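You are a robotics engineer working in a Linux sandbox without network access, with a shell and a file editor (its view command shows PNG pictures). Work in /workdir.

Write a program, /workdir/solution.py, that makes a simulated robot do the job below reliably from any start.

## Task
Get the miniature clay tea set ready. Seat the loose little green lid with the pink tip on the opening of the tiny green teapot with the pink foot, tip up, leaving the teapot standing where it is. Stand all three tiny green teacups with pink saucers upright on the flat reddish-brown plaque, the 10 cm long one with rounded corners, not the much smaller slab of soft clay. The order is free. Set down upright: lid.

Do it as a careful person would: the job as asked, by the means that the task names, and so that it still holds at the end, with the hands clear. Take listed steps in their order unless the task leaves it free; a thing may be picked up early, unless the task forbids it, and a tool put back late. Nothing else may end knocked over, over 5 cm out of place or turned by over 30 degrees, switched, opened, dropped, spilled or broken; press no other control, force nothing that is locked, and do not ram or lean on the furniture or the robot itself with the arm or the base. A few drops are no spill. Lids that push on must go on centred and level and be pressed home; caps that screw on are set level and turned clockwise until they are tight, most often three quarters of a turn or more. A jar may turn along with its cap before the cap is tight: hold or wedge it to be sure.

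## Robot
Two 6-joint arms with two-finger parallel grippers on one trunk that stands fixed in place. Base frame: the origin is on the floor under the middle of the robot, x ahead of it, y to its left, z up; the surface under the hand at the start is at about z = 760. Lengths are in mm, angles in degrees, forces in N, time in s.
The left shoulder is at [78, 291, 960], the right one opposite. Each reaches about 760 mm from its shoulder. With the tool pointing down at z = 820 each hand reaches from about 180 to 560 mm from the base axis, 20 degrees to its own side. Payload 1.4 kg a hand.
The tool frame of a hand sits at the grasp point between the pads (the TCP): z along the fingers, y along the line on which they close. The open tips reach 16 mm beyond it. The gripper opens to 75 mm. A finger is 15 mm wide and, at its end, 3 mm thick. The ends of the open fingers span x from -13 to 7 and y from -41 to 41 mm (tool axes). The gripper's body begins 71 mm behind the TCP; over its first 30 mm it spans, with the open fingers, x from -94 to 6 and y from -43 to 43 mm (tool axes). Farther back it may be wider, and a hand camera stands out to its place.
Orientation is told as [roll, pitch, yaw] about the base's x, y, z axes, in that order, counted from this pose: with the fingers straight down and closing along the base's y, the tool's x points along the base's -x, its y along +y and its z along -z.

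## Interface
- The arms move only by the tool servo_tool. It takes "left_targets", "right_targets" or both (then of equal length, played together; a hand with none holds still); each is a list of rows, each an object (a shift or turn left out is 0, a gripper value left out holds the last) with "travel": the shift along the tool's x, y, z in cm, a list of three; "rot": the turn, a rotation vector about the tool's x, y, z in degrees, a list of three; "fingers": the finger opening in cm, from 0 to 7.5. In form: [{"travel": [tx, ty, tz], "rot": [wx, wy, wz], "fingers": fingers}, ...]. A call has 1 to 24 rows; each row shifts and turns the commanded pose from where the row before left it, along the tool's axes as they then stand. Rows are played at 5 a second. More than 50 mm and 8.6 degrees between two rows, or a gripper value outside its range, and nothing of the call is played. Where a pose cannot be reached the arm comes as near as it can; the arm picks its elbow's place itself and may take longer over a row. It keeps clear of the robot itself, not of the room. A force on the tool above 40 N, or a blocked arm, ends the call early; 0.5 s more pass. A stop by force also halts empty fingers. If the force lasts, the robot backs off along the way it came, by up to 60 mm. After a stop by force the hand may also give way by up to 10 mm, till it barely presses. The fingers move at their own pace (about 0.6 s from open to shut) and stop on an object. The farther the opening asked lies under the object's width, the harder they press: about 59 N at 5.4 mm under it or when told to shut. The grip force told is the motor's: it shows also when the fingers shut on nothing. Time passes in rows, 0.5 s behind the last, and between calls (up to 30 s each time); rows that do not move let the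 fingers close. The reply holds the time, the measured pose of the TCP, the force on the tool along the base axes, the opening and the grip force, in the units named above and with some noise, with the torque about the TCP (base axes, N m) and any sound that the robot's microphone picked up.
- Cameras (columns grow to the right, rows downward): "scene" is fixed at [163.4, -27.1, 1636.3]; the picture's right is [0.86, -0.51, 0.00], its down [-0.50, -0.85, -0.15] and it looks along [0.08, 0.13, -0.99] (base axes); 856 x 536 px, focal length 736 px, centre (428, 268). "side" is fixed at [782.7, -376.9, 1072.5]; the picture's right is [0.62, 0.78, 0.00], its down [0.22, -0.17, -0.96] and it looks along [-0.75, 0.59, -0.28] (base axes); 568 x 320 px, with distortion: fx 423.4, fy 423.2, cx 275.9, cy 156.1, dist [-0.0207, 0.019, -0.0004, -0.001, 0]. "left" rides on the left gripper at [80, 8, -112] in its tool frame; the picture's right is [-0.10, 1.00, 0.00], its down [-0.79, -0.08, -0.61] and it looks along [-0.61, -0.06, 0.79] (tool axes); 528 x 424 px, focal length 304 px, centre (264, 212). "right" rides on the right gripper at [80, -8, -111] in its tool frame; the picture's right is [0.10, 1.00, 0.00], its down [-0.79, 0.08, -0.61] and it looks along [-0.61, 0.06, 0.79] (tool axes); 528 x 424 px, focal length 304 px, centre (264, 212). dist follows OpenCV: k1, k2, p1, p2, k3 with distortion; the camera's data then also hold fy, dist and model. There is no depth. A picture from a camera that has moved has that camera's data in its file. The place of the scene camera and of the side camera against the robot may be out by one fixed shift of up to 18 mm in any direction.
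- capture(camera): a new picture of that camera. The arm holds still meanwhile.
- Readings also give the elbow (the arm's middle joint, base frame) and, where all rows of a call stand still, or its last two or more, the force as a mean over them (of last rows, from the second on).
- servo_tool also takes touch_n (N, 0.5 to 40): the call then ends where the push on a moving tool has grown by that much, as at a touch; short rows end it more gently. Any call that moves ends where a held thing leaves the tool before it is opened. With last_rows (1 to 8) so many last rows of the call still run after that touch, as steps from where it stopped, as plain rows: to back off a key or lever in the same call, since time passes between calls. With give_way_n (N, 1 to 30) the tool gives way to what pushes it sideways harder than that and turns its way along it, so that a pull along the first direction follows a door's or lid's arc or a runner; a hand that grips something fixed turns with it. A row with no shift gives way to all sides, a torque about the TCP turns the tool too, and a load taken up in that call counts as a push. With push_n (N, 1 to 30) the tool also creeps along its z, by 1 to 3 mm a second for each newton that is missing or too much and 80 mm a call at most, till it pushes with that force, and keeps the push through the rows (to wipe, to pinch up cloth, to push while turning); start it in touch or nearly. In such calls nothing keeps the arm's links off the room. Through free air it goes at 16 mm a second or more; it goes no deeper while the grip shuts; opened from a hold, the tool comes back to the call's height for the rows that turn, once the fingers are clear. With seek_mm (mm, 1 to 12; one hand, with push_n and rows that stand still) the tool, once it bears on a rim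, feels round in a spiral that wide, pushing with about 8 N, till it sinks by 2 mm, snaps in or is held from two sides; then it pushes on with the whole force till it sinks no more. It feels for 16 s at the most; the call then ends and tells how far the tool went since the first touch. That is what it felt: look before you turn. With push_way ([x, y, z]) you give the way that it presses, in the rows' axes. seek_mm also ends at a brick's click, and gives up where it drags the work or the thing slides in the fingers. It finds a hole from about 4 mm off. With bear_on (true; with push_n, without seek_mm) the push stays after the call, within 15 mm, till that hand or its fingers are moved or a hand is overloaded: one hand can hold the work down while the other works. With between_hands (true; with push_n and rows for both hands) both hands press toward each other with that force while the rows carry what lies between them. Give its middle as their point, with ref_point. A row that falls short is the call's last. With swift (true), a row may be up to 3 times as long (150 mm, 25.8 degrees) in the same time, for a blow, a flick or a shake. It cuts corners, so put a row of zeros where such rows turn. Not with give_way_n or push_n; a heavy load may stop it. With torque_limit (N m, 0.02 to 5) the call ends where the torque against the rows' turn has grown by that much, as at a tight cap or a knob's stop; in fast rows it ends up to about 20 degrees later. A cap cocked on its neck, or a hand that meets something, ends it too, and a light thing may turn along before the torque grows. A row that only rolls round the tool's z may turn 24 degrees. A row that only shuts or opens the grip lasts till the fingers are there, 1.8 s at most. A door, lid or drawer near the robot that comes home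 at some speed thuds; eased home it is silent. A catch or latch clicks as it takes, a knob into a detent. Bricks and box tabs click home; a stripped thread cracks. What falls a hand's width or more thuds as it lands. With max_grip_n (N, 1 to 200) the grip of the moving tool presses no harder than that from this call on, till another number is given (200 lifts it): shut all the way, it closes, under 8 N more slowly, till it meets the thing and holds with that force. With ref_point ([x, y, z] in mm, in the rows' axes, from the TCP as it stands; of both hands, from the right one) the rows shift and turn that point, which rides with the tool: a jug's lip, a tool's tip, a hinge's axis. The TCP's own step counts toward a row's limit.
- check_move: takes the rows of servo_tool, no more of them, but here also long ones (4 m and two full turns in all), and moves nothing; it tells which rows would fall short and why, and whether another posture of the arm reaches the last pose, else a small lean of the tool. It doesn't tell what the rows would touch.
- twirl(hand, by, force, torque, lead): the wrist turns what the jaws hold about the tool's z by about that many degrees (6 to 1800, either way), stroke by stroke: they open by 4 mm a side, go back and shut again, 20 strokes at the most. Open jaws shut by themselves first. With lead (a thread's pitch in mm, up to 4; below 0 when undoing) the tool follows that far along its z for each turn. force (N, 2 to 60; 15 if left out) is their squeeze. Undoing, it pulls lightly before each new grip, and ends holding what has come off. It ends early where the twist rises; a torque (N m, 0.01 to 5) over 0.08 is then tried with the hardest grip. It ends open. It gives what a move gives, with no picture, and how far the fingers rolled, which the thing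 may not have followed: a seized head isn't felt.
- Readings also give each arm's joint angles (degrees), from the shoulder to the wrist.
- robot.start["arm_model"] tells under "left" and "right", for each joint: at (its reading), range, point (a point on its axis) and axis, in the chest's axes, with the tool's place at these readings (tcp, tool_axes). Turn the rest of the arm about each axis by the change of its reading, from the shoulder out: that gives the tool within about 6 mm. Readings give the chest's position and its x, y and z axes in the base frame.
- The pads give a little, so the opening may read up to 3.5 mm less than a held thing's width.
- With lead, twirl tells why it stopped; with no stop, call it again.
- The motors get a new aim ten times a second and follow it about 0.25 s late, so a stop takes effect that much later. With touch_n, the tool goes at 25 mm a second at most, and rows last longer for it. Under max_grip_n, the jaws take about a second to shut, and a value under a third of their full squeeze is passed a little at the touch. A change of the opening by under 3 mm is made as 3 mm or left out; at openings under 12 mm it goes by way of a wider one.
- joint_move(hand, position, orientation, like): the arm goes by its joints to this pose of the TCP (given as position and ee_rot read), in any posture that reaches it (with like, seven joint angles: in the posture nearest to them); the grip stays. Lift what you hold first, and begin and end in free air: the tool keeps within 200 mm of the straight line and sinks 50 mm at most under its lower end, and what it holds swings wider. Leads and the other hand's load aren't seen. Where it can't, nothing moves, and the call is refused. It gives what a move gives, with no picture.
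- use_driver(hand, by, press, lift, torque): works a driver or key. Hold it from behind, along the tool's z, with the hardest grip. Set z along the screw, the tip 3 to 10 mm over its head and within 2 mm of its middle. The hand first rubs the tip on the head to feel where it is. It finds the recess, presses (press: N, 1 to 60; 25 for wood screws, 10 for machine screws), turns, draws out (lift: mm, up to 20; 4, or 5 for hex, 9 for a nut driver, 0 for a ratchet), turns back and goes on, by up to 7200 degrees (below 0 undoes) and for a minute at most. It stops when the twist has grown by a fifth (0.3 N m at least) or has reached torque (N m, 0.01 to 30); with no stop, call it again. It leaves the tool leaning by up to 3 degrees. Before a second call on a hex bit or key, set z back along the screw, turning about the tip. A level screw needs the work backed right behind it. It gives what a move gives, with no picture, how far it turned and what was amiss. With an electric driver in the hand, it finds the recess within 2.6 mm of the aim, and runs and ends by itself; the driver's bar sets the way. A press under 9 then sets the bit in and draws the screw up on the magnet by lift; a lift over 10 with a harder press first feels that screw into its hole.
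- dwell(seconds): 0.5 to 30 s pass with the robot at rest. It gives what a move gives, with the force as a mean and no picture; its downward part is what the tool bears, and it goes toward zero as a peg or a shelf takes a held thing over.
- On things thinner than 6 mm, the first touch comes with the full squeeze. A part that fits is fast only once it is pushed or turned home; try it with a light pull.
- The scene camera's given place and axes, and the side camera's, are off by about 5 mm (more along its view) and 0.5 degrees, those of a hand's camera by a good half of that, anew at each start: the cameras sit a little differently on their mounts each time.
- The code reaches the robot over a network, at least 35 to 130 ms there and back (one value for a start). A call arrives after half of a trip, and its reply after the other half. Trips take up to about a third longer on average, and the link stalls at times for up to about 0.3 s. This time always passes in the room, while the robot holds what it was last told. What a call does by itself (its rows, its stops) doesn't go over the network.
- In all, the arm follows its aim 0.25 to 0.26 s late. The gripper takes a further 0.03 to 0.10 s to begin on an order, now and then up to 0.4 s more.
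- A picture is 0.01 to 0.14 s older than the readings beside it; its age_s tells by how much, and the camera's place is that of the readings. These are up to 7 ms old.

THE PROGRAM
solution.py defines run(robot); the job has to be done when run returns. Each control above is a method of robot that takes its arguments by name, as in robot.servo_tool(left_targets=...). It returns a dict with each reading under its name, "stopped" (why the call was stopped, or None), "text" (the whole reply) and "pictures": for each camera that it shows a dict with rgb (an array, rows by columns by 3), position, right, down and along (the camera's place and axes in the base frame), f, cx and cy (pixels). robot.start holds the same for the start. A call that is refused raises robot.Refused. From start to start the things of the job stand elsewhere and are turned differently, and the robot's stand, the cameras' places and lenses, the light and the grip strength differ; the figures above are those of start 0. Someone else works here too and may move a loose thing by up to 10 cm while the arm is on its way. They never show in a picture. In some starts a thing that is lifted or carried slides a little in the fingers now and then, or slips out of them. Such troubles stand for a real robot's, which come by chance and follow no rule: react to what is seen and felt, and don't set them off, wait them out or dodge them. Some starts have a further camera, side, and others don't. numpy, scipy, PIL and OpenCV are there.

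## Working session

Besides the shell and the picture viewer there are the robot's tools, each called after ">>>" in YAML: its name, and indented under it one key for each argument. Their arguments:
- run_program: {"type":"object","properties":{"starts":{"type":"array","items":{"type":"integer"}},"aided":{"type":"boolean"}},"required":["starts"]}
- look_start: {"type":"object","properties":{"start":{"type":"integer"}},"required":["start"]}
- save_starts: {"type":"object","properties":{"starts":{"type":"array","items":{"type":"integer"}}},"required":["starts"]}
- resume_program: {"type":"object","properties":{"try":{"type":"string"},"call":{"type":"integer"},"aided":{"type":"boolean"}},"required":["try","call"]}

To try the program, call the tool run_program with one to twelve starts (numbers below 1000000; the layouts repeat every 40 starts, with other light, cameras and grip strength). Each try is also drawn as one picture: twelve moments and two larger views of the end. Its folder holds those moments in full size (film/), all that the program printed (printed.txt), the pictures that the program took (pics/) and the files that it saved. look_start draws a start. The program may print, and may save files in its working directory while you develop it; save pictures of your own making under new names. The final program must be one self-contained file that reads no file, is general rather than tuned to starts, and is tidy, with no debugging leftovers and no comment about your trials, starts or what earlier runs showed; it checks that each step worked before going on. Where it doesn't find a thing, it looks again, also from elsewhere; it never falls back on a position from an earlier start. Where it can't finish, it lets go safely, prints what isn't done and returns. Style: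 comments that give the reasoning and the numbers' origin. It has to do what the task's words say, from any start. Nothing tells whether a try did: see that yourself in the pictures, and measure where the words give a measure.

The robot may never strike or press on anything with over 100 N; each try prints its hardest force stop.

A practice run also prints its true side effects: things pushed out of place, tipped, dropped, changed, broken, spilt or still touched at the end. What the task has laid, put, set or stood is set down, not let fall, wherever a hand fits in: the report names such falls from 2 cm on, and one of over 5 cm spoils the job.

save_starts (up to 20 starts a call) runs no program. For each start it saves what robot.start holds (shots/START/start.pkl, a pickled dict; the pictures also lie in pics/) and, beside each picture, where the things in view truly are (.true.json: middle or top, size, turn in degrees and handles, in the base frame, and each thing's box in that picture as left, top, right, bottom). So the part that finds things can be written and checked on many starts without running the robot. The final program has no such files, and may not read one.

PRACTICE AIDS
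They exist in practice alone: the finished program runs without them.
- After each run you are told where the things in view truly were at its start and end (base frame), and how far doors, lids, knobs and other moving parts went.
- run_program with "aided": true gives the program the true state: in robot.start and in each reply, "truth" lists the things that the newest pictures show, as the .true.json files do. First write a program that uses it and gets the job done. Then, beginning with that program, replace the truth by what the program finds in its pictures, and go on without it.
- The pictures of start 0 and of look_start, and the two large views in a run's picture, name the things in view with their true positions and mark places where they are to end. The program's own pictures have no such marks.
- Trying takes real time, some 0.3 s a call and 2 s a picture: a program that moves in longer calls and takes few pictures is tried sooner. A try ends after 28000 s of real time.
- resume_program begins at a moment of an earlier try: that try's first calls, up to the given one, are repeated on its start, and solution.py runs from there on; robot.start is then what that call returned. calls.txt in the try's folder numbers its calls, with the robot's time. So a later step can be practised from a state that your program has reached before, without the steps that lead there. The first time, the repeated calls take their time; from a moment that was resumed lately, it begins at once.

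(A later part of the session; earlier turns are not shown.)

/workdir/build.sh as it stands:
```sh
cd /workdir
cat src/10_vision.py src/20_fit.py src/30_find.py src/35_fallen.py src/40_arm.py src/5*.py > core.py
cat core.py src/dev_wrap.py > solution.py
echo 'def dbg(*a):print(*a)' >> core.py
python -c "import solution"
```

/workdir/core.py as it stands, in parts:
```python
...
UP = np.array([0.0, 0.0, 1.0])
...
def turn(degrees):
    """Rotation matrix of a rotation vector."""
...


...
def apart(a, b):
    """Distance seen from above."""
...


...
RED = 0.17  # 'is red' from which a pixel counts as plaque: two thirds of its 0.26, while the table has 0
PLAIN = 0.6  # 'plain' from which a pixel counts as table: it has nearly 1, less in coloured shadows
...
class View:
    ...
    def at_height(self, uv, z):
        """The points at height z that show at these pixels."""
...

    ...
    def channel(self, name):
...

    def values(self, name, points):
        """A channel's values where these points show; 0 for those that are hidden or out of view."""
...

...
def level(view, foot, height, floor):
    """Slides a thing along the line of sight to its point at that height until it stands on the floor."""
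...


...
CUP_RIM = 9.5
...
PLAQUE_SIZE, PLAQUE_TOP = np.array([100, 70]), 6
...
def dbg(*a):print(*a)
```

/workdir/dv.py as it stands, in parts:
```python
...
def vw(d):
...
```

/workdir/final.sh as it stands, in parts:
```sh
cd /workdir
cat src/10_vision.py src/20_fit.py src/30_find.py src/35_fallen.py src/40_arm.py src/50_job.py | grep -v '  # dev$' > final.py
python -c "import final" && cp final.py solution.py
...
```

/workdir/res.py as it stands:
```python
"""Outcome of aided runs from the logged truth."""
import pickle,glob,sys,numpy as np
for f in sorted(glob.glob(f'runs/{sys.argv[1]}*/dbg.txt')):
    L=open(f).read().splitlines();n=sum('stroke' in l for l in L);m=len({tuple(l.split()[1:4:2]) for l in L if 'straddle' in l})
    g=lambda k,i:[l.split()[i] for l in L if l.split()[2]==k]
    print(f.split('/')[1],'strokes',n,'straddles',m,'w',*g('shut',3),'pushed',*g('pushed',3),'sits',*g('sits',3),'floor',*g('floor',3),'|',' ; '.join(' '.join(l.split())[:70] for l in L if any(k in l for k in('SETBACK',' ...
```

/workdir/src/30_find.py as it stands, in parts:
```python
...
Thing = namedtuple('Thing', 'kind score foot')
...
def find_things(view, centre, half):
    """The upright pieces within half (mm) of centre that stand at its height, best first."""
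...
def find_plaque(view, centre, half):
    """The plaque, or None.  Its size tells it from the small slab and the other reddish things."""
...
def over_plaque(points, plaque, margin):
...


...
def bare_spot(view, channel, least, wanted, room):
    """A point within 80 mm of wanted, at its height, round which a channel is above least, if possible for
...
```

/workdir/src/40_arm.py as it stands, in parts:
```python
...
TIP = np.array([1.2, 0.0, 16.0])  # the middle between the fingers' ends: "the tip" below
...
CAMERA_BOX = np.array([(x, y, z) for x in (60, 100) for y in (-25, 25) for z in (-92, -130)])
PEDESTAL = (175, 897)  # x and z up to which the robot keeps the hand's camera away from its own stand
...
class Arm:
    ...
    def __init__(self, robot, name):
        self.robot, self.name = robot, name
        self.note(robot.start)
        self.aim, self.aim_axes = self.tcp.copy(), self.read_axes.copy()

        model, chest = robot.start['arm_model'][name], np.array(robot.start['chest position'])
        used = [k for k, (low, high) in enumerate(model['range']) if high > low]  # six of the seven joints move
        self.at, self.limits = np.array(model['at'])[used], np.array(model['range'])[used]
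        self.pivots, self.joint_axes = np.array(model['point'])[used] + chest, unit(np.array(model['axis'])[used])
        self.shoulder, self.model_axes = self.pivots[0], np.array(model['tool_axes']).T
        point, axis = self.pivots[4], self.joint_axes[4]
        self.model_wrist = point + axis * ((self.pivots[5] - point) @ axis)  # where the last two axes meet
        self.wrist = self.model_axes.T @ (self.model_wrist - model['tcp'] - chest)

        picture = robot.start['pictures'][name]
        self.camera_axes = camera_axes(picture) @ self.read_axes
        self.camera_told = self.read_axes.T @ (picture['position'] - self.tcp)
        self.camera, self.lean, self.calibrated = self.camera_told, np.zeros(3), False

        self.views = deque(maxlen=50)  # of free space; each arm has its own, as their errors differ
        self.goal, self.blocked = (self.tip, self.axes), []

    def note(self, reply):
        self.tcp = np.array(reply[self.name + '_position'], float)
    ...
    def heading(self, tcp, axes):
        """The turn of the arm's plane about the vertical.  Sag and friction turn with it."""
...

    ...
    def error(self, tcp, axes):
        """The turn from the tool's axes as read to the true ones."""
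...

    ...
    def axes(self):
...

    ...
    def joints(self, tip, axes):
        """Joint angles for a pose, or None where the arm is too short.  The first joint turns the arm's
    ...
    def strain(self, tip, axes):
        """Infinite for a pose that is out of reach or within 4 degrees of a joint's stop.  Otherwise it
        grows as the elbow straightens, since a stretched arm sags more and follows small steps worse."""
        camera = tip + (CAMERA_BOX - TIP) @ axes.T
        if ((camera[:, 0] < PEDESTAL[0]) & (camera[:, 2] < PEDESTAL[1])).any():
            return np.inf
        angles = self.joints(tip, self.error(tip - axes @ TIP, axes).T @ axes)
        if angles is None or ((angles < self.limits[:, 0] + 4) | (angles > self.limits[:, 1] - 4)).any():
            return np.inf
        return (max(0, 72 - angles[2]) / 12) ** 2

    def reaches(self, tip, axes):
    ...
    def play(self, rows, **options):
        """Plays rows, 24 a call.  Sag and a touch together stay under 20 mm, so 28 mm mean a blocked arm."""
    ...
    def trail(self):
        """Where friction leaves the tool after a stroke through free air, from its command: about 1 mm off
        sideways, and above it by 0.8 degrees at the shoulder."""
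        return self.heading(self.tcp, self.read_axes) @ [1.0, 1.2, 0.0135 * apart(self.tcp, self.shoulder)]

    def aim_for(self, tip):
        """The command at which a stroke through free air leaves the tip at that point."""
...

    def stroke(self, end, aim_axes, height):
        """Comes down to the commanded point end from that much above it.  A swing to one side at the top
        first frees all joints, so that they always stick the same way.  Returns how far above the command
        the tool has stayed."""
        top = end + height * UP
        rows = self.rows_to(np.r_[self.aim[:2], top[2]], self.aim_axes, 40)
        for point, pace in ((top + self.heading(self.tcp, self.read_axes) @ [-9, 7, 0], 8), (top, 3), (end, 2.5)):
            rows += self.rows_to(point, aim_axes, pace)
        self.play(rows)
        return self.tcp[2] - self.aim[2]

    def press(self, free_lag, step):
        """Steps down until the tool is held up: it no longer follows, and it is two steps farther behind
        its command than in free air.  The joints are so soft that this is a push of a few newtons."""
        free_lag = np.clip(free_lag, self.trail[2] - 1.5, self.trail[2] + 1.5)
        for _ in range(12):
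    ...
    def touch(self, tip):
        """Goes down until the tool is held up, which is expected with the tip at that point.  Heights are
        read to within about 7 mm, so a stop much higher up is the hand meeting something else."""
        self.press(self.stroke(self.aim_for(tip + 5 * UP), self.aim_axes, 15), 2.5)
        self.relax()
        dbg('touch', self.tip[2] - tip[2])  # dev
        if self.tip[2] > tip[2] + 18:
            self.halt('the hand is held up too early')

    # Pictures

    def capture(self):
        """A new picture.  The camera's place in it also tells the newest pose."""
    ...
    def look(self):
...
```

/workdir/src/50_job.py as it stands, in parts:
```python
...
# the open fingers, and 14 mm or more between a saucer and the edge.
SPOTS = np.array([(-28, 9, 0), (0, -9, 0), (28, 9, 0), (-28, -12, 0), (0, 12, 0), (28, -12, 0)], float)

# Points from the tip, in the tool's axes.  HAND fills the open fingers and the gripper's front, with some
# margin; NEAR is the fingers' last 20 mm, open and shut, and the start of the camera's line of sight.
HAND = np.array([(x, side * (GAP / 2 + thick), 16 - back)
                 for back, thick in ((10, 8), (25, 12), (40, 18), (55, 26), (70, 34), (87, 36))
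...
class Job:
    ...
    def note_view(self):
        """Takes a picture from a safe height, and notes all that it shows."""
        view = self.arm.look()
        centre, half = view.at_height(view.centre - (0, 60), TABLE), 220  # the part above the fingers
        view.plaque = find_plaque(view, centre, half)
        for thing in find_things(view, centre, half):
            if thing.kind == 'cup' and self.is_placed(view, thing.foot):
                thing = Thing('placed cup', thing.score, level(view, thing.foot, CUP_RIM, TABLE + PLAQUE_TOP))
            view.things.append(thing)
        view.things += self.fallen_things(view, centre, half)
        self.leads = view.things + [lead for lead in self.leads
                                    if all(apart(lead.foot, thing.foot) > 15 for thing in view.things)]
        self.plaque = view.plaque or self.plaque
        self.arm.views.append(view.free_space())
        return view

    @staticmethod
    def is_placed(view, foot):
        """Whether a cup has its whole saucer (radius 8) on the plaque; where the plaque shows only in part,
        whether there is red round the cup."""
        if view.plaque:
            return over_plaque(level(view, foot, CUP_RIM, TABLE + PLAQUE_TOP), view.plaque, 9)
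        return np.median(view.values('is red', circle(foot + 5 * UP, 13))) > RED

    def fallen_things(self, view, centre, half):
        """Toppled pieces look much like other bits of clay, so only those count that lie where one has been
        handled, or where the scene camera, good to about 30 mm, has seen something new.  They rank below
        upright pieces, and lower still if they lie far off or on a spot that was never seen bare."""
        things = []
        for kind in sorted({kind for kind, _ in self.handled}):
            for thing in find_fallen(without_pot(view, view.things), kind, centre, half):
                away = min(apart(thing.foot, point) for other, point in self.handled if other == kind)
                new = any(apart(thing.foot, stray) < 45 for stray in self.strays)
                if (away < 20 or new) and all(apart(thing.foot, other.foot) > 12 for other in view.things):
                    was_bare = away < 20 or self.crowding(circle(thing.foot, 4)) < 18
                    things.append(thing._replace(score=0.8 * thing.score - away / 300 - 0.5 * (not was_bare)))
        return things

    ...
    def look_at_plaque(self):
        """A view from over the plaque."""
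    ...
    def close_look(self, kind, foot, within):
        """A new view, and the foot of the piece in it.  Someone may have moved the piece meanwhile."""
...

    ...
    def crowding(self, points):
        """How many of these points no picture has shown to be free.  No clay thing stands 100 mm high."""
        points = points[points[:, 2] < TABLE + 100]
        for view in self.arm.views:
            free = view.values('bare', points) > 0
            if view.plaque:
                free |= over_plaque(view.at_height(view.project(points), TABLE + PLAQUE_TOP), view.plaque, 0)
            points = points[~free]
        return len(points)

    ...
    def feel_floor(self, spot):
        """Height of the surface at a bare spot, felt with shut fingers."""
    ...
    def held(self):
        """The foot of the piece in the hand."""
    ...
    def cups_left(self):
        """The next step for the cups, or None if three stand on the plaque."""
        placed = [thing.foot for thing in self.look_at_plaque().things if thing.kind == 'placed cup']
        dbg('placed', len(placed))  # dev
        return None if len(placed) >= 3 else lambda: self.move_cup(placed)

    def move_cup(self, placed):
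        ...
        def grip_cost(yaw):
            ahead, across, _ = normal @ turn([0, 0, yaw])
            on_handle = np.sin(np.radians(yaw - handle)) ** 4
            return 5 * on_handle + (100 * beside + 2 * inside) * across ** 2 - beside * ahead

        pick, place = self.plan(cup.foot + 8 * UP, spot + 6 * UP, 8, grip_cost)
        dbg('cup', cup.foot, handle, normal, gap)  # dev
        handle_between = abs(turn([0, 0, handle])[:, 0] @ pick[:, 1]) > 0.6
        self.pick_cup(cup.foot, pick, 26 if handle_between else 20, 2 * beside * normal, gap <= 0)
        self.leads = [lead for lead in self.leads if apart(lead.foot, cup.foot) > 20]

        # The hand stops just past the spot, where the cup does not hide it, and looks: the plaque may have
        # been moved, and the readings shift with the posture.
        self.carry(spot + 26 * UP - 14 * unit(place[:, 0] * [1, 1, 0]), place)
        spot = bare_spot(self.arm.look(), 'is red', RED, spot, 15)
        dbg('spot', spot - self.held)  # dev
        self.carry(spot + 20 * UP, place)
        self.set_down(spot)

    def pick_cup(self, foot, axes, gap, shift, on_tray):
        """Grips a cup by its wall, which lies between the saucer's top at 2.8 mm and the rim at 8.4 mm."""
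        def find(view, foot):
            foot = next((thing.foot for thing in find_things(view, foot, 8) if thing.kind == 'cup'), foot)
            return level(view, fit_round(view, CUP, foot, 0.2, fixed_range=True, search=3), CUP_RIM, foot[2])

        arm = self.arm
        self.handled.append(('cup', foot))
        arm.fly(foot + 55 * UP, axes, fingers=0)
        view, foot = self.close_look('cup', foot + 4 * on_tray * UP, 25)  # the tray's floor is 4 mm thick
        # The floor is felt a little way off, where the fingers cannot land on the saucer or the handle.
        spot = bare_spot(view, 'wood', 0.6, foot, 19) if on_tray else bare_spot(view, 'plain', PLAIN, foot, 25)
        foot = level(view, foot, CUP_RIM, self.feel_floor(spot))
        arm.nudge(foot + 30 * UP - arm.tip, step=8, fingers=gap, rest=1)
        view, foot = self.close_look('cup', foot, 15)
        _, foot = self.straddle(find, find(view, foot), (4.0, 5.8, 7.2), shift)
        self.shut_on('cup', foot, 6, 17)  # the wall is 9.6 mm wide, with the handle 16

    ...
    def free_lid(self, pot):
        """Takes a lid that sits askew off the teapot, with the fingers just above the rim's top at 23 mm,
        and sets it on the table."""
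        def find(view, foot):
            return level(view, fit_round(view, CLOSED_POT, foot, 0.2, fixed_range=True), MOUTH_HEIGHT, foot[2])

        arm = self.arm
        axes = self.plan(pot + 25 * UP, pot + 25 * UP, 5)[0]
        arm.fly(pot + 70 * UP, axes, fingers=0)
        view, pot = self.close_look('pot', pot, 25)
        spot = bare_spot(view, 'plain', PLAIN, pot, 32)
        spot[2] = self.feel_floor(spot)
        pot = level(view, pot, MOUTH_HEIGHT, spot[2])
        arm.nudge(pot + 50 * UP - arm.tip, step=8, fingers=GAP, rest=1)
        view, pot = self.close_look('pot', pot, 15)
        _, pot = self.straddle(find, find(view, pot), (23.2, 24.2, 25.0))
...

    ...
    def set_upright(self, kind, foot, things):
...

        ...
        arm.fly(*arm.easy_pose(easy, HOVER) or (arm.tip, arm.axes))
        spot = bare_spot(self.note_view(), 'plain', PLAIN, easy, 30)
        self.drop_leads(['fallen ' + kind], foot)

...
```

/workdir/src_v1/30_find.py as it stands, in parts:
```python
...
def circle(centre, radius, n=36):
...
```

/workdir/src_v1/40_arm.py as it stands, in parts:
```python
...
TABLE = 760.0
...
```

```bash
cd /workdir; python res.py 039 | cut -c1-330; grep -v "slide" runs/039_start85/dbg.txt | head -90 | cut -c1-160
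```

```text
039_start161 strokes 3 straddles 6 w 10.50 9.40 9.40 9.80 pushed -2.62 sits 0.54 0.58 floor 0.91 -0.22 -1.08 | 
039_start162 strokes 2 straddles 9 w 10.50 10.20 9.80 9.20 pushed -1.87 sits 1.33 1.26 floor 0.66 1.48 0.91 | 
039_start163 strokes 2 straddles 7 w 10.40 9.40 9.40 9.70 pushed -2.15 sits 1.01 0.98 floor 2.40 -1.23 -0.48 | 
039_start164 strokes 2 straddles 12 w 10.70 9.40 10.00 10.00 pushed -2.21 sits 0.78 0.81 floor 3.95 4.59 3.46 3.36 | 39 234 SETBACK the cup is no longer there
039_start165 strokes 3 straddles 11 w 10.80 9.60 9.60 9.60 pushed -2.57 sits 0.84 0.74 floor 6.25 7.34 6.56 | 
039_start166 strokes 3 straddles 7 w 10.60 9.50 9.50 10.10 pushed -2.19 sits 0.18 0.11 floor -0.78 -0.86 -0.81 | 
039_start167 strokes 2 straddles 8 w 10.60 9.40 9.50 9.70 pushed -2.44 sits 1.02 1.07 floor -0.55 -0.59 0.68 | 
039_start168 strokes 2 straddles 10 w 10.60 10.10 9.20 9.70 9.70 pushed -2.48 sits 0.19 0.10 floor 0.73 0.64 0.64 1.11 | 27 126 SETBACK the place is out of reach
039_start169 strokes 6 straddles 8 w 10.50 9.40 9.80 9.80 pushed -2.68 sits 0.92 0.86 floor 0.41 -0.16 -0.05 | 
039_start171 strokes 3 straddles 7 w 10.50 9.90 9.40 9.20 pushed -2.61 sits 0.51 0.52 floor 1.04 2.66 0.96 | 
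039_start172 strokes 2 straddles 18 w 10.80 9.70 9.90 9.40 pushed -2.37 sits 0.27 0.22 floor 4.48 5.36 0.52 1.43 | 29 166 SETBACK the fingers do not get into place
039_start85 strokes 2 straddles 13 w 10.70 9.60 9.80 10.00 9.80 pushed -2.56 sits 1.06 1.10 floor 7.93 7.94 7.25 13.88 15.15 | 45 254 SETBACK the hand is held up too early ; 51 308 SETBACK the arm fell short ; 77 408 SETBACK no cup is where it seemed to be ; 94 470 SETBACK no cup is where it seemed to be ; 112 533 SETBACK no cup
  0    11 calibrated right [-3.23  7.36  0.  ] [  82.22   -8.53 -113.83] [0.74 0.62 0.  ]
  3    26 calibrated left [2.78 2.52 0.  ] [  76.81    6.9  -104.67] [-0.34  0.18  0.  ]
  8    36 plan left 1.13 8 -60.00 -7.50
 10    49 press 5 2.73 9.15
 10    50 touch -3.62
 12    54 straddle 0 [ 0.88 -0.96  2.11] 1.91
 12    60 straddle 1 [-1.09  0.12  3.33] 3.43
 13    60 straddle 1 [-0.56  0.11  3.58] 3.64
 13    65 straddle 2 [0.01 0.15 3.34] 3.35
 14    65 straddle 2 [ 0.14 -0.86  3.53] 3.41
 14    67 shut 10.70 [-0.5  -0.3   3.34]
 17    82 press 0 5.95 9.40
 18    82 lip -0.35
 18    82 stroke 0 [0.35 2.68] [0.97 3.36 0.  ] [461.15 193.19 761.86]
 18    87 press 1 5.95 9.14
 19    87 stroke 1 [0. 0.] [-0.3   0.18 -2.56] [461.17 192.93 761.86]
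 19    87 pushed -2.56 [1.54 0.08 3.33]
 21    95 sits 1.06
 22    98 placed 0
 24   107 plan right 0.39 8 45.00 37.50
 24   107 cup [479.06 -71.28 760.  ] 230.00 [ 1.   -0.08 -0.  ] -34.59
 25   117 press 1 7.80 13.64
 25   118 touch 8.69
 25   118 floor 7.93
 27   126 straddle 0 [3.78 3.26 7.75] 6.94
 27   131 straddle 1 [-1.32 -0.54  7.28] 7.50
 27   136 straddle 2 [-0.61 -0.73  5.58] 5.73
 28   136 straddle 2 [0.86 0.54 5.5 ] 5.34
 28   138 shut 9.60 [-0.3   0.43  5.58]
 29   143 spot [-12.51  -6.74 -21.87]
 29   150 press 1 7.31 14.08
 29   151 touch 9.91
 30   158 placed 1
 31   160 plan right 1.05 8 0.00 30.00
 31   160 cup [454.99 -26.04 760.  ] 350.00 [-1.    0.07  0.  ] -13.85
 32   170 press 1 7.69 13.53
 32   171 touch 8.69
 32   171 floor 7.94
 34   180 straddle 0 [9.31 4.62 7.28] 5.78
 34   185 straddle 1 [0.75 0.64 5.16] 5.03
 35   185 straddle 1 [0.85 0.5  5.12] 4.98
 35   187 shut 9.80 [0.67 0.32 5.16]
 36   192 spot [-14.33  -5.46 -29.96]
 36   198 press 0 7.81 12.98
 36   199 touch 10.28
 37   204 placed 1
 39   208 plan right 1.00 4 82.50 60.00
 39   208 cup [ 462.23 -118.21  760.  ] 280.00 [-0.07 -1.   -0.  ] -13.30
 40   220 press 2 7.78 14.55
 40   221 touch 7.66
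 40   221 floor 7.25
 42   230 straddle 0 [3.63 3.1  7.07] 6.70
 42   235 straddle 1 [-0.6   1.11  6.41] 6.34
 43   235 straddle 1 [2.3  1.12 6.82] 6.65
 43   240 straddle 2 [-1.21 -1.35  6.81] 6.96
 44   240 straddle 2 [-0.36  0.34  6.7 ] 6.69
 44   242 shut 10.00 [-1.85  0.31  6.81]
 45   247 spot [-10.67 -13.93 -30.36]
 45   253 press 0 7.74 20.77
 45   254 touch 19.29
 45   254 SETBACK the hand is held up too early
 45   268 press 4 6.60 12.29
 45   269 touch 0.49
 45   277 strays [[332.0, 19.0], [357.0, 48.0], [458.0, -123.0]]
 46   280 placed 1
 50   294 plan left 13.85 25 -52.50 -45.00
 50   294 cup [ 450.54 -141.02  760.  ] 340.00 [-0.06 -1.   -0.  ] -16.35
 51   305 press 0 9.70 20.34
 51   306 touch 16.27
 51   306 floor 13.88
 51   308    text time_s: 307.6 left_position: [483.3, -132.8, 813.5] left_ee_rot: [-2.6, -29.0, -51.6] left_wrist_force: [-0.6, 0.4, -0.3] left_ft_torque: [-0.
 51   308 STOP None [ -2.15   2.77 -14.16]
 51   308 SETBACK the arm fell short
 51   316 strays [[332.0, 19.0], [357.0, 48.0], [465.0, -138.0]]
 52   318 placed 1
 55   325 plan left 13.53 30 -75.00 -37.50
 55   325 cup [ 457.57 -140.39  760.  ] 270.00 [-0.07 -1.   -0.  ] -20.07
 56   337 press 0 9.85 21.62
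 56   338 touch 17.97
 56   338 floor 15.15
 58   349 straddle 0 [ 1.76 -2.77  9.98] 7.93
 58   355 straddle 1 [-0.08  0.05  6.88] 6.93
 59   355 straddle 1 [ 0.49 -1.01  7.13] 6.41
 59   357 shut 9.80 [ 0.5 -0.5  6.9]
 60   363 spot [-10.03  10.34 -27.48]
 60   369 press 0 6.16 11.86
 60   370 touch 11.11
 61   376 placed 2
 77   408 SETBACK no cup is where it seemed to be
 77   413 strays [[330.0, 67.0], [332.0, 19.0], [356.0, 46.0], [465.0, 199.0], [476.0, -73.0], [463.0, -118.0], [508.0, -55.0], [508.0, -80.0], [507.0, -138.0]]
```

```bash
cd /workdir; grep -v "slide" runs/039_start172/dbg.txt | cut -c1-140; echo;  grep -v "slide" runs/039_start168/dbg.txt | cut -c1-140 | grep -B12 -A8 SETBACK
```

```text
  0    10 calibrated right [-2.57 -0.46  0.  ] [  81.06   -8.72 -109.34] [0.08 0.11 0.  ]
  3    24 calibrated left [1.74 0.21 0.  ] [  82.63   10.7  -108.98] [-0.17 -0.05  0.  ]
  8    34 plan left 3.47 8 -7.50 45.00
 10    44 press 4 5.07 10.64
 10    45 touch -1.79
 12    50 straddle 0 [1.51 1.07 3.84] 3.61
 12    55 straddle 1 [ 0.08 -1.21  3.46] 3.43
 13    55 straddle 1 [ 0.35 -0.7   3.51] 3.44
 13    58 shut 10.80 [ 0.43 -0.83  3.56]
 14    60 detour [24.75 24.75  0.  ] 0 5.00 4.50
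 16    72 press 0 7.82 12.24
 17    72 lip -0.49
 17    72 stroke 0 [-1.91  1.91] [-2.34  1.6   0.  ] [527.17 242.59 760.06]
 17    78 press 1 7.86 11.55
 18    78 stroke 1 [0. 0.] [ 0.59 -0.33 -2.37] [527.54 243.04 760.06]
 18    78 pushed -2.37 [1.44 0.09 3.33]
 20    87 sits 0.27
 21    90 placed 0
 22    92 plan left 15.04 25 -45.00 -37.50
 22    92 cup [546.75  -3.55 760.  ] 260.00 [ 1. -0. -0.] -6.00
 23   104 press 2 8.82 15.93
 23   105 touch 6.86
 23   105 floor 4.48
 25   113 straddle 0 [3.55 2.66 7.01] 6.66
 25   118 straddle 1 [ 0.8  -1.54  7.88] 7.02
 26   118 straddle 1 [ 0.38 -0.62  7.89] 7.52
 26   123 straddle 2 [ 0.98 -1.12  8.  ] 7.22
 27   129 straddle 3 [-0.72  0.96  7.95] 8.56
 27   137 straddle 4 [0.15 0.15 8.08] 8.08
 27   144 straddle 5 [ 0.55 -0.5   7.83] 7.43
 28   149 straddle 6 [-4.25  4.8   6.23] 9.57
 28   154 straddle 7 [-2.88  2.03  6.96] 8.76
 28   161 straddle 8 [ 0.06 -2.23  8.39] 7.53
 29   166 straddle 9 [-4.48  6.7   4.86] 8.98
 29   166 SETBACK the fingers do not get into place
 29   174 strays [[546.0, -85.0], [523.0, -47.0], [542.0, -11.0]]
 30   176 placed 0
 31   179 plan left 16.65 30 -15.00 -37.50
 31   179 cup [558.26 -14.85 760.  ] 50.00 [ 1.   -0.07 -0.  ] -6.48
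 32   190 press 1 9.09 14.34
 32   191 touch 8.15
 32   191 floor 5.36
 34   199 straddle 0 [3.57 2.28 6.24] 4.51
 34   204 straddle 1 [ 1.29 -1.24  7.9 ] 6.89
 35   204 straddle 1 [ 1.18 -1.21  7.58] 6.63
 35   207 shut 9.70 [ 0.96 -1.43  7.92]
 36   211 spot [-11.34   5.91 -21.18]
 36   219 press 2 3.67 10.83
 36   220 touch 3.96
 37   227 placed 1
 39   237 plan right 7.90 20 0.00 30.00
 39   237 cup [549.17 -85.87 760.  ] 330.00 [ 1.   -0.09 -0.  ] -7.65
 40   248 press 3 7.68 13.61
 40   249 touch 2.44
 40   249 floor 0.52
 42   257 straddle 0 [ 1.78 -1.02  5.51] 4.82
 42   259 shut 9.90 [ 1.36 -1.15  5.16]
 43   265 spot [-12.65  -7.12 -29.48]
 43   273 press 3 8.52 15.00
 43   274 touch 3.97
 44   280 placed 2
 45   282 plan right 6.85 20 37.50 52.50
 45   282 cup [531.85 -46.65 760.  ] 220.00 [ 1.   -0.09 -0.  ] -31.05
 46   294 press 3 7.59 14.17
 46   295 touch 3.36
 46   295 floor 1.43
 48   303 straddle 0 [3.29 0.41 6.34] 5.18
 48   308 straddle 1 [ 0.49 -0.5   6.77] 6.73
 49   308 straddle 1 [0.71 0.86 7.75] 7.32
 49   313 straddle 2 [ 0.83 -0.49  6.27] 6.12
 50   313 straddle 2 [0.66 0.86 7.01] 6.59
 50   315 shut 9.40 [ 0.85 -0.73  6.17]
 51   320 spot [ -9.91 -12.84 -31.93]
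 51   328 press 2 8.61 13.71
 51   329 touch 5.30
 52   336 placed 3
 54   345 sits 0.22
 55   349 placed 3

 19    80 sits 0.19
 20    83 placed 0
 22    92 plan right 1.64 4 75.00 45.00
 22    92 cup [402.32 -76.96 760.  ] 220.00 [ 0.09 -1.   -0.  ] -11.87
 23   105 press 4 6.85 13.94
 23   106 touch 1.16
 23   106 floor 0.73
 25   114 straddle 0 [0.12 3.72 5.78] 5.48
 25   119 straddle 1 [-1.14 -1.96  6.33] 6.53
 26   119 straddle 1 [ 0.07 -0.66  6.64] 6.69
 26   121 shut 10.10 [ 0.06 -2.19  6.33]
 27   126 spot [-11.03 -10.28 -29.25]
 27   126 SETBACK the place is out of reach
 27   139 press 4 6.33 12.12
 27   140 touch 0.07
 27   149 strays []
 28   153 placed 0
 29   156 plan right 0.34 4 67.50 45.00
 29   156 cup [417.53 -36.29 760.  ] 240.00 [ 1.   0.1 -0. ] -33.23
 30   170 press 4 7.62 13.78
 30   170 touch 1.06
```

```bash
cd /workdir; cat src/30_find.py; cat pics.py; python pics.py 200 039_85:36,37,45,61,62,63
```

```text
# ---------------------------------------------------------------------------------------------------
# Finding things
# ---------------------------------------------------------------------------------------------------

Thing = namedtuple('Thing', 'kind score foot')
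Plaque = namedtuple('Plaque', 'foot yaw')

# The table is full of clay in the same colours, so a piece is told by rings of colour about its axis.
# A cue is (channel, height, radius, percentile round the ring, the value that scores 0, the one that
# scores 1).  Heights and radii follow from the shapes above.  A low percentile asks for the colour all
# round, a high one for some of it; falling values ask for its absence.
CUES = {
    'pot': (('is red', 22, 7, 45, 0.07, 0.16),  # the coral rim,
            ('is pink', 22, 6, 75, 0.28, 0.15),  # which is paler than a cup's,
            ('is olive', 21, 2, 50, 0.05, 0.2),  # green inside it, with or without the lid,
            ('is pink', 4, 10, 75, 0.25, 0.45),  # the foot, partly behind the belly,
            ('is pink', 4, 19, 80, 0.35, 0.2)),  # and no pink farther out
    'cup': (('is pink', 9.5, 4.6, 15, 0.13, 0.28),  # the rim,
            ('is pink', 2, 6.3, 85, 0.2, 0.38),  # the saucer, partly behind the cup,
            ('is pink', 9.5, 1, 30, 0.45, 0.25),  # the hollow,
            ('is pink', 7, 16, 85, 0.3, 0.15)),  # and no pink farther out
    'lid': (('is olive', 6, 3.7, 35, 0.08, 0.2),  # the flange,
            ('tip', 11, 0.7, 50, 0.08, 0.24),  # the tip,
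            ('plain', 5, 10, 7, 0.5, 0.7),  # and bare table round it
            ('plain', 5, 14, 20, 0.5, 0.7)),
}


def find_things(view, centre, half):
    """The upright pieces within half (mm) of centre that stand at its height, best first."""
    found, reach = [], half + 20  # room for the widest ring
    for kind, cues in CUES.items():
        y, x = np.mgrid[20:2 * half + 21, 20:2 * half + 21].reshape(2, -1)
        score, spare = np.ones(len(x)), np.zeros(len(x))
        for channel, height, radius, percent, none, full in cues:
            above = view.from_above(view.channel(channel), centre + height * UP, reach)
            dx, dy, _ = np.round(circle(0, radius, 16)).astype(int).T
            values = np.sort(above[y[:, None] + dy, x[:, None] + dx])[:, round(15 * percent / 100)]
            mark = (values - none) / (full - none)
            score, spare = score * mark.clip(0, 1), spare + mark
            x, y, score, spare = [a[score > 0.7] for a in (x, y, score, spare)]
        # All cues have to hold; what they have to spare picks the middle of a piece.
        score = score * (1 + 0.02 * spare)
        for k in np.argsort(-score)[:(score > 0.85).sum()]:
            foot = centre + [x[k] - reach, y[k] - reach, 0]
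            if all(apart(foot, other.foot) > (30 if kind == 'pot' else 12) for other in found if other.kind == kind):
                found.append(Thing(kind, score[k], foot))
    return sorted(found, key=lambda thing: -thing.score)


def handle_direction(view, foot):
    """Where a cup's handle points: it is the green that stands out 7 to 10 mm from the axis.  If it does
    not show, it is behind the cup."""
    ring = np.mean([view.values('olive', circle(foot + 6.5 * UP, r)) for r in (7.5, 8.5, 9.5)], 0)
    peak = ring - np.maximum(np.roll(ring, 3), np.roll(ring, -3))
    return 10.0 * peak.argmax() if peak.max() > 8 else direction(foot - view.position)


def patches(mask):
    return cv2.findContours(mask, cv2.RETR_EXTERNAL, cv2.CHAIN_APPROX_SIMPLE)[0]


def rectangles(mask, centre):
    """For each patch of a mask that is laid out about centre: the middle, length, width and direction of
    the rectangle round it, and the share of that which the patch fills."""
    for patch in patches(cv2.morphologyEx(mask, cv2.MORPH_OPEN, np.ones((5, 5), np.uint8))):
        (x, y), (a, b), angle = cv2.minAreaRect(patch)
        middle = centre + [x - len(mask) // 2, y - len(mask) // 2, 0]
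        yield middle, max(a, b), min(a, b), angle + (90 if a < b else 0), cv2.contourArea(patch) / max(a * b, 1)


def find_plaque(view, centre, half):
    """The plaque, or None.  Its size tells it from the small slab and the other reddish things."""
    red = np.uint8(view.from_above(view.channel('is red'), centre + 5 * UP, half) > RED)
    # Cups on it leave holes, which are filled.  A pink piece that touches it is under 27 mm wide, and is cut off.
    red = cv2.fillPoly(red, patches(red), 1)
    red = cv2.morphologyEx(red, cv2.MORPH_OPEN, cv2.getStructuringElement(cv2.MORPH_ELLIPSE, (27, 27)))
    for middle, length, width, yaw, fill in rectangles(red, centre):
        # A camera that is 10 mm or 6 degrees off changes the size by up to 15 %.
        if (abs(PLAQUE_SIZE - (length, width)) < (15, 12)).all() and fill > 0.8:
            return Plaque(middle, yaw)
    return None


def over_plaque(points, plaque, margin):
    return (abs((points - plaque.foot) @ turn([0, 0, plaque.yaw]))[..., :2] < PLAQUE_SIZE / 2 - margin).all(-1)


def nearest_wall(view, foot):
    """The outward normal of the tray's wall next to a point, and how far outside the tray the point lies."""
    wood = cv2.medianBlur(np.uint8(view.from_above(view.channel('wood'), foot + 8 * UP, 130) > 0.5), 5)
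    walls = [(np.zeros(3), np.inf)]
    for middle, length, width, yaw, _ in rectangles(wood, foot):
        if width > 30:  # the tray is 70 mm wide, and may be half hidden
            axes = turn([0, 0, yaw])
            local = ((foot - middle) @ axes)[:2]
            gaps = abs(local) - (length / 2, width / 2)
            walls.append((axes[:, gaps.argmax()] * np.sign(local[gaps.argmax()]), gaps.max()))
    return min(walls, key=lambda wall: wall[1])


def bare_spot(view, channel, least, wanted, room):
    """A point within 80 mm of wanted, at its height, round which a channel is above least, if possible for
    as far as room.  1 mm more of room is worth 6 mm of distance; a saucer or the shut fingers need 11 mm."""
    bare = cv2.medianBlur(np.uint8(view.channel(channel) > least), 3) & (view.hidden == 0)
    clear = cv2.distanceTransform(view.from_above(bare, wanted, 110), cv2.DIST_L2, 5)[30:-30, 30:-30].ravel()
    y, x = np.mgrid[-80:81, -80:81].reshape(2, -1)
    best = (6 * np.minimum(clear, room) - np.hypot(x, y)).argmax()
    if clear[best] <= 11:
        raise Setback('there is no bare spot')
    return wanted + [x[best], y[best], 0]
from dv import *
import sys
# usage: pics.py half  run:idx,idx run:idx ...
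half=int(sys.argv[1]);ims=[];lab=[]
for a in sys.argv[2:]:
    r,I=a.split(':');L=pickle.load(open(glob.glob(f'runs/{r[:3]}_start{r[4:]}/log.pkl')[0],'rb'))
    for i in eval('['+I.replace('-',',*range(',0)+']'):
        d=L[i];v=vw(d)
        ims.append(cv2.resize(crop(v,v.tip+[0,0,-5],half,4,gain=1.3),(200,200),interpolation=cv2.INTER_AREA) if half else cv2.resize(v.rgb.clip(0,255).astype('uint8')[...,::-1],(330,265)));lab.append(f"{r[4:]}.{i} {d['tag'][:9]}")
montage(ims,min(len(ims),8 if half else 4),'v/a.png',lab)
```

View /workdir/v/a.png

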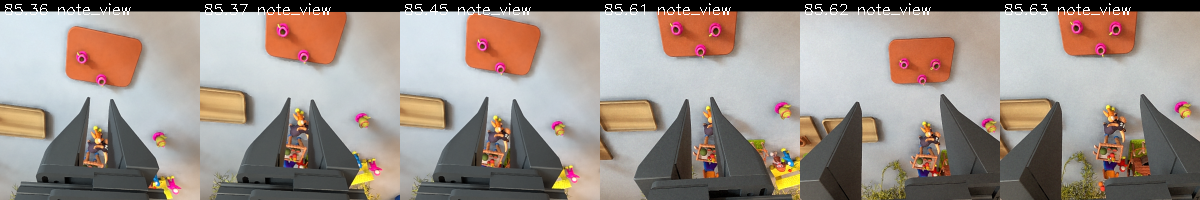

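```bash
cd /workdir; cp -r src src_bak39; python - <<'E'
import glob,numpy as np
P=[]
for f in glob.glob('runs/03[89]*/dbg.txt'):
    if '038_start85' in f:continue
    L=[l.split() for l in open(f)]
    t=next(float(l[3]) for l in L if l[2]=='touch');z=next(float(l[-1].strip(']')) if l[-1]!=']' else float(l[-2]) for l in L if l[2]=='stroke')
    P.append((t,z-760))
P=np.array(P);print(P.round(1).tolist(),P[:,1].std(),(P[:,1]-P[:,0]).std(),(P[:,1]-P[:,0]).mean(),P[:,1].mean())
E
python - <<'E'
p='src/40_arm.py';s=open(p).read()
def rep(a,b):
    global s
    assert s.count(a)==1,a
    s=s.replace(a,b)
rep("""        grows as the elbow straightens, since a stretched arm sags more and follows small steps worse.\"\"\"
        camera = tip + (CAMERA_BOX - TIP) @ axes.T
        if ((camera[:, 0] < PEDESTAL[0]) & (camera[:, 2] < PEDESTAL[1])).any():
            return np.inf
        angles = self.joints(tip, self.error(tip - axes @ TIP, axes).T @ axes)
        if angles is None or ((angles < self.limits[:, 0] + 4) | (angles > self.limits[:, 1] - 4)).any():
            return np.inf
        return (max(0, 72 - angles[2]) / 12) ** 2
""","""        grows as the elbow straightens, since a stretched arm sags more and follows small steps worse, and
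        as the robot's stand leaves under 20 mm for corrections.\"\"\"
        room = ((tip + (CAMERA_BOX - TIP) @ axes.T)[:, ::2] - PEDESTAL).max(1).min()
        angles = self.joints(tip, self.error(tip - axes @ TIP, axes).T @ axes)
        if room < 0 or angles is None or ((angles < self.limits[:, 0] + 4) | (angles > self.limits[:, 1] - 4)).any():
            return np.inf
        return (max(0, 72 - angles[2]) / 12) ** 2 + max(0, 20 - room) / 5
""")
rep("""        \"\"\"Where friction leaves the tool after a stroke through free air, from its command: about 1 mm off
        sideways, and above it by 0.8 degrees at the shoulder.\"\"\"
        return self.heading(self.tcp, self.read_axes) @ [1.0, 1.2, 0.0135 * apart(self.tcp, self.shoulder)]
""","""        \"\"\"Where friction leaves the tool after a stroke through free air, from its command: to the side as
        the last strokes did, and above it by 0.8 degrees at the shoulder.\"\"\"
        return self.heading(self.tcp, self.read_axes) @ np.r_[self.drift, 0.0135 * apart(self.tcp, self.shoulder)]
""")
rep("""        self.play(rows)
        return self.tcp[2] - self.aim[2]
""","""        self.play(rows)
        lag = self.heading(self.tcp, self.read_axes).T @ (self.tcp - self.aim)
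        dbg('lag', self.name, lag, self.drift, self.trail[2])  # dev
        if lag[2] < self.trail[2] + 3:  # it has ended in the air
            self.drift = (self.drift + lag[:2]) / 2
        return lag[2]
""")
rep("""        self.goal, self.blocked = (self.tip, self.axes), []
""","""        self.goal, self.blocked = (self.tip, self.axes), []
        self.drift = np.ones(2)  # of a stroke's end from its command: outwards, and to the left
""")
rep("""        read to within about 7 mm, so a stop much higher up is the hand meeting something else.\"\"\"
        self.press(self.stroke(self.aim_for(tip + 5 * UP), self.aim_axes, 15), 2.5)
""","""        read to within about 7 mm, so a stop much higher up is the hand meeting something else.\"\"\"
        end = self.aim_for(tip + 5 * UP)
        for _ in range(3):
            lag = self.stroke(end, self.aim_axes, 15)
            dbg('aside', self.tip - tip)  # dev
            if apart(self.tip, tip) < 4:
                break
            end = end + 0.8 * (tip - self.tip) * [1, 1, 0]
        self.press(lag, 2.5)
""")
open(p,'w').write(s)

p='src/50_job.py';s=open(p).read()
rep("""        \"\"\"Whether a cup has its whole saucer (radius 8) on the plaque; where the plaque shows only in part,
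        whether there is red round the cup.\"\"\"
        if view.plaque:
            return over_plaque(level(view, foot, CUP_RIM, TABLE + PLAQUE_TOP), view.plaque, 9)
        return np.median(view.values('is red', circle(foot + 5 * UP, 13))) > RED
""","""        \"\"\"Whether a cup has its whole saucer (radius 8) on the plaque.  Where the plaque shows only in part,
        four fifths of a ring round the cup have to be red, which asks for 2 mm more.\"\"\"
        foot = level(view, foot, CUP_RIM, TABLE + PLAQUE_TOP)
        return over_plaque(foot, view.plaque, 8) if view.plaque else red_share(view, foot) > 0.8
""")
rep("""        self.pick_cup(cup.foot, pick, 26 if handle_between else 20, 2 * beside * normal, gap <= 0)
        self.leads = [lead for lead in self.leads if apart(lead.foot, cup.foot) > 20]
""","""        ground = ON_TRAY if gap <= 0 else ON_PLAQUE if red_share(view, cup.foot) > 0.45 else ON_TABLE
        self.pick_cup(cup.foot, pick, 26 if handle_between else 20, 2 * beside * normal, ground)
        self.leads = [lead for lead in self.leads if apart(lead.foot, cup.foot) > 20]
        spot[2] = self.held[2] - ground.height + PLAQUE_TOP  # this arm misreads heights there about as much as here
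""")
rep("""        spot = bare_spot(self.arm.look(), 'is red', RED, spot, 15)""","""        spot = bare_spot(self.arm.look(), ON_PLAQUE, spot, 18)""")
rep("def pick_cup(self, foot, axes, gap, shift, on_tray):","def pick_cup(self, foot, axes, gap, shift, ground):")
rep("""        view, foot = self.close_look('cup', foot + 4 * on_tray * UP, 25)  # the tray's floor is 4 mm thick
        # The floor is felt a little way off, where the fingers cannot land on the saucer or the handle.
        spot = bare_spot(view, 'wood', 0.6, foot, 19) if on_tray else bare_spot(view, 'plain', PLAIN, foot, 25)
        foot = level(view, foot, CUP_RIM, self.feel_floor(spot))
""","""        view, foot = self.close_look('cup', foot + ground.height * UP, 25)
        # The floor is felt a little way off, where the fingers cannot land on the saucer or the handle.
        spot = bare_spot(view, ground, foot, 25 if ground is ON_TABLE else 19)
        foot = level(view, foot, CUP_RIM, self.feel_floor(spot))
""")
rep("bare_spot(view, 'plain', PLAIN, pot, 32)","bare_spot(view, ON_TABLE, pot, 32)")
rep("bare_spot(self.note_view(), 'plain', PLAIN, easy, 30)","bare_spot(self.note_view(), ON_TABLE, easy, 30)")
open(p,'w').write(s)

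p='src/30_find.py';s=open(p).read()
rep("""Plaque = namedtuple('Plaque', 'foot yaw')
""","""Plaque = namedtuple('Plaque', 'foot yaw')

# What a piece can stand on: a channel, the value above which it shows bare, and its height over the table.
Ground = namedtuple('Ground', 'channel least height')
ON_TABLE, ON_TRAY, ON_PLAQUE = Ground('plain', PLAIN, 0), Ground('wood', 0.5, 4), Ground('is red', RED, PLAQUE_TOP)
""")
rep("""def nearest_wall(""","""def red_share(view, foot):
    \"\"\"How much of a ring round a cup shows the plaque's colour; the ring clears saucer and handle.\"\"\"
    return np.mean(view.values('is red', circle(foot, 13)) > RED)


def nearest_wall(""")
rep("""def bare_spot(view, channel, least, wanted, room):
    \"\"\"A point within 80 mm of wanted, at its height, round which a channel is above least, if possible for
    as far as room.  1 mm more of room is worth 6 mm of distance; a saucer or the shut fingers need 11 mm.\"\"\"
    bare = cv2.medianBlur(np.uint8(view.channel(channel) > least), 3) & (view.hidden == 0)""","""def bare_spot(view, ground, wanted, room):
    \"\"\"A point within 80 mm of wanted, at its height, round which that ground is bare, if possible for as far
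    as room.  1 mm more of room is worth 6 mm of distance; a saucer or the shut fingers need 11 mm.\"\"\"
    bare = cv2.medianBlur(np.uint8(view.channel(ground.channel) > ground.least), 3) & (view.hidden == 0)""")
open(p,'w').write(s)
E
grep -n "PLAIN\|bare_spot" src/[1-5]*.py; sh build.sh
cat > an60.py <<'E'
from dv import *
# red share for cups vs true distance from the plaque's edge
R=[]
for f in sorted(glob.glob('runs/03[89]*/log.pkl')):
    for i,d in enumerate(pickle.load(open(f,'rb'))[:110]):
        if d.get('tag')!='note_view':continue
        v=vw(d);c=v.at_height(v.centre-(0,60),TABLE)
        pl=find_plaque(v,c,220)
        for t in find_things(v,c,220):
            if t.kind=='cup':
                foot=level(v,t.foot,CUP_RIM,766)
                dist=(PLAQUE_SIZE/2-abs((foot-pl.foot)@turn([0,0,pl.yaw]))[:2]).min() if pl else np.nan
                R.append((dist,red_share(v,foot),red_share(v,t.foot)))
R=np.array(R);np.save('v/R.npy',R)
for lo,hi in ((-999,-20),(-20,0),(0,4),(4,8),(8,12),(12,16),(16,99)):
    m=(R[:,0]>=lo)&(R[:,0]<hi)
    if m.any():print(lo,hi,m.sum(),np.percentile(R[m,1],[0,5,50,100]),np.percentile(R[m,2],[0,5,50,100]))
m=np.isnan(R[:,0]);print(np.histogram(R[m,1],np.arange(0,1.11,.1))[0])
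E
python an60.py
```

```text
[[-1.8, 0.2], [-0.8, 0.6], [-4.0, -0.9], [-3.3, -1.0], [-2.5, 0.8], [-1.4, -0.2], [-2.6, -0.5], [-0.7, -0.7], [-5.8, 0.6], [-1.5, -1.3], [-2.9, 3.1], [-4.5, 1.3], [-3.6, 1.9], [-1.1, -0.8], [-0.7, -0.9], [-5.0, -0.7], [-2.3, -0.2], [-3.8, -1.7], [-2.8, 0.9], [-2.5, 3.2], [-1.8, 0.1], [-3.9, -0.6], [0.0, 0.8]] 1.270740819610295 2.013270810715216 2.7343478260869576 0.16782608695652232
src/10_vision.py:135:PLAIN = 0.6  # 'plain' from which a pixel counts as table: it has nearly 1, less in coloured shadows
src/30_find.py:12:ON_TABLE, ON_TRAY, ON_PLAQUE = Ground('plain', PLAIN, 0), Ground('wood', 0.5, 4), Ground('is red', RED, PLAQUE_TOP)
src/30_find.py:113:def bare_spot(view, ground, wanted, room):
src/50_job.py:393:        spot = bare_spot(self.arm.look(), ON_PLAQUE, spot, 18)
src/50_job.py:409:        spot = bare_spot(view, ground, foot, 25 if ground is ON_TABLE else 19)
src/50_job.py:558:        spot = bare_spot(view, ON_TABLE, pot, 32)
src/50_job.py:591:        spot = bare_spot(self.note_view(), ON_TABLE, easy, 30)
-999 -20 234 [0.   0.06 0.17 0.42] [0.   0.06 0.17 0.42]
4 8 16 [0.67 0.67 0.69 0.69] [0.67 0.67 0.69 0.72]
8 12 6 [0.69 0.69 0.72 0.72] [0.69 0.7  0.72 0.72]
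12 16 7 [0.67 0.67 1.   1.  ] [0.69 0.69 1.   1.  ]
16 99 244 [0.92 0.94 1.   1.  ] [0.92 0.94 1.   1.  ]
[199 121  17   0   2   0   9   6   1   0  28]
```

```bash
cd /workdir; python - <<'E'
p='src/50_job.py';s=open(p).read()
def rep(a,b):
    global s
    assert s.count(a)==1,a
    s=s.replace(a,b)
i=s.index("    @staticmethod\n    def is_placed");j=s.index("    def fallen_things")
s=s[:i]+s[j:]
rep("""            if thing.kind == 'cup' and self.is_placed(view, thing.foot):
                thing = Thing('placed cup', thing.score, level(view, thing.foot, CUP_RIM, TABLE + PLAQUE_TOP))
            view.things.append(thing)
""","""            placed = thing.kind == 'cup' and red_share(view, thing.foot) > WELL_INSIDE
            view.things.append(thing._replace(kind='placed cup') if placed else thing)
""")
rep("""        placed = [thing.foot for thing in self.look_at_plaque().things if thing.kind == 'placed cup']
""","""        view = self.look_at_plaque()
        feet = [level(view, thing.foot, CUP_RIM, TABLE + PLAQUE_TOP)
                for thing in view.things if thing.kind in ('cup', 'placed cup')]
        placed = [foot for foot in feet if over_plaque(foot, view.plaque) and red_share(view, foot) > INSIDE]
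""")
rep("red_share(view, cup.foot) > 0.45","red_share(view, cup.foot) > 0.5")
rep("TABLE + PLAQUE_TOP), view.plaque, 0)","TABLE + PLAQUE_TOP), view.plaque)")
rep("""(0, 12, 0), (28, -12, 0)], float)
""","""(0, 12, 0), (28, -12, 0)], float)
# Shares of red round a cup that stands 9 and 12 mm from the edge.  At the first its whole saucer is on the
# plaque and it counts; at the second it is left alone.  So a cup that does not count is always taken again.
INSIDE, WELL_INSIDE = 0.75, 0.85
""")
open(p,'w').write(s)
p='src/30_find.py';s=open(p).read()
rep("""def over_plaque(points, plaque, margin):
    return (abs((points - plaque.foot) @ turn([0, 0, plaque.yaw]))[..., :2] < PLAQUE_SIZE / 2 - margin).all(-1)""","""def over_plaque(points, plaque):
    return (abs((points - plaque.foot) @ turn([0, 0, plaque.yaw]))[..., :2] < PLAQUE_SIZE / 2).all(-1)""")
rep("""ON_TABLE, ON_TRAY, ON_PLAQUE = Ground('plain', PLAIN, 0), Ground('wood', 0.5, 4), Ground('is red', RED, PLAQUE_TOP)
""","""ON_TABLE = Ground('plain', 0.6, 0)  # the table has nearly 1, less in coloured shadows
ON_TRAY = Ground('wood', 0.5, 4)
ON_PLAQUE = Ground('is red', RED, PLAQUE_TOP)
""")
open(p,'w').write(s)
p='src/10_vision.py';s=open(p).read()
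rep("PLAIN = 0.6  # 'plain' from which a pixel counts as table: it has nearly 1, less in coloured shadows\n","")
open(p,'w').write(s)
E
grep -n "over_plaque\|placed cup" src/[1-5]*.py; sh build.sh; python lint.py 2>&1 | tail -5;  awk 'length>120{print FILENAME": "FNR": "length}' src/[1-5]*.py; sed -n 348,415p src/50_job.py
```

```text
src/30_find.py:93:def over_plaque(points, plaque):
src/50_job.py:91:            view.things.append(thing._replace(kind='placed cup') if placed else thing)
src/50_job.py:213:                free |= over_plaque(view.at_height(view.project(points), TABLE + PLAQUE_TOP), view.plaque)
src/50_job.py:352:                for thing in view.things if thing.kind in ('cup', 'placed cup')]
src/50_job.py:353:        placed = [foot for foot in feet if over_plaque(foot, view.plaque) and red_share(view, foot) > INSIDE]
unused plan_turn sign
unused genexpr .0
unused genexpr .0
never used {'__init__', 'run'}
attrs not defined {'yaw', 'anchor', 'score', 'discs', '_replace', 'kind', 'tilts', 'parts', 'foot', 'weights'}
    def cups_left(self):
        """The next step for the cups, or None if three stand on the plaque."""
        view = self.look_at_plaque()
        feet = [level(view, thing.foot, CUP_RIM, TABLE + PLAQUE_TOP)
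                for thing in view.things if thing.kind in ('cup', 'placed cup')]
        placed = [foot for foot in feet if over_plaque(foot, view.plaque) and red_share(view, foot) > INSIDE]
        dbg('placed', len(placed))  # dev
        return None if len(placed) >= 3 else lambda: self.move_cup(placed)

    def move_cup(self, placed):
        centre, yaw = self.plaque
        spots = centre + SPOTS @ turn([0, 0, yaw]).T + PLAQUE_TOP * UP
        spot = max(spots, key=lambda spot: min([30] + [apart(spot, foot) for foot in placed]))
        arm = self.choose_arm(self.lead_on(CUPS).foot + 8 * UP, spot + 6 * UP)
        if arm is not self.arm:  # this arm reads the plaque's place differently
            self.take(arm)
            spot = spot + self.look_at_plaque().plaque.foot - centre
        view, cup = self.locate(*CUPS)
        if cup.kind != 'cup':
            return self.set_upright('cup', cup.foot, view.things)

        # The pads should miss the handle.  Beside the tray's wall, which is as high as a cup, the fingers
        # have to shut along the wall, best with their straight side to it.
        handle = handle_direction(view, cup.foot)
        normal, gap = nearest_wall(view, cup.foot)
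        beside, inside = 0 < gap < 20, -19 < gap <= 0

        def grip_cost(yaw):
            ahead, across, _ = normal @ turn([0, 0, yaw])
            on_handle = np.sin(np.radians(yaw - handle)) ** 4
            return 5 * on_handle + (100 * beside + 2 * inside) * across ** 2 - beside * ahead

        pick, place = self.plan(cup.foot + 8 * UP, spot + 6 * UP, 8, grip_cost)
        dbg('cup', cup.foot, handle, normal, gap)  # dev
        handle_between = abs(turn([0, 0, handle])[:, 0] @ pick[:, 1]) > 0.6
        ground = ON_TRAY if gap <= 0 else ON_PLAQUE if red_share(view, cup.foot) > 0.5 else ON_TABLE
        self.pick_cup(cup.foot, pick, 26 if handle_between else 20, 2 * beside * normal, ground)
        self.leads = [lead for lead in self.leads if apart(lead.foot, cup.foot) > 20]
        spot[2] = self.held[2] - ground.height + PLAQUE_TOP  # this arm misreads heights there about as much as here

        # The hand stops just past the spot, where the cup does not hide it, and looks: the plaque may have
        # been moved, and the readings shift with the posture.
        self.carry(spot + 26 * UP - 14 * unit(place[:, 0] * [1, 1, 0]), place)
        spot = bare_spot(self.arm.look(), ON_PLAQUE, spot, 18)
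        dbg('spot', spot - self.held)  # dev
        self.carry(spot + 20 * UP, place)
        self.set_down(spot)

    def pick_cup(self, foot, axes, gap, shift, ground):
        """Grips a cup by its wall, which lies between the saucer's top at 2.8 mm and the rim at 8.4 mm."""
        def find(view, foot):
            foot = next((thing.foot for thing in find_things(view, foot, 8) if thing.kind == 'cup'), foot)
            return level(view, fit_round(view, CUP, foot, 0.2, fixed_range=True, search=3), CUP_RIM, foot[2])

        arm = self.arm
        self.handled.append(('cup', foot))
        arm.fly(foot + 55 * UP, axes, fingers=0)
        view, foot = self.close_look('cup', foot + ground.height * UP, 25)
        # The floor is felt a little way off, where the fingers cannot land on the saucer or the handle.
        spot = bare_spot(view, ground, foot, 25 if ground is ON_TABLE else 19)
        foot = level(view, foot, CUP_RIM, self.feel_floor(spot))
        arm.nudge(foot + 30 * UP - arm.tip, step=8, fingers=gap, rest=1)
        view, foot = self.close_look('cup', foot, 15)
        _, foot = self.straddle(find, find(view, foot), (4.0, 5.8, 7.2), shift)
        self.shut_on('cup', foot, 6, 17)  # the wall is 9.6 mm wide, with the handle 16

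    # The lid
```

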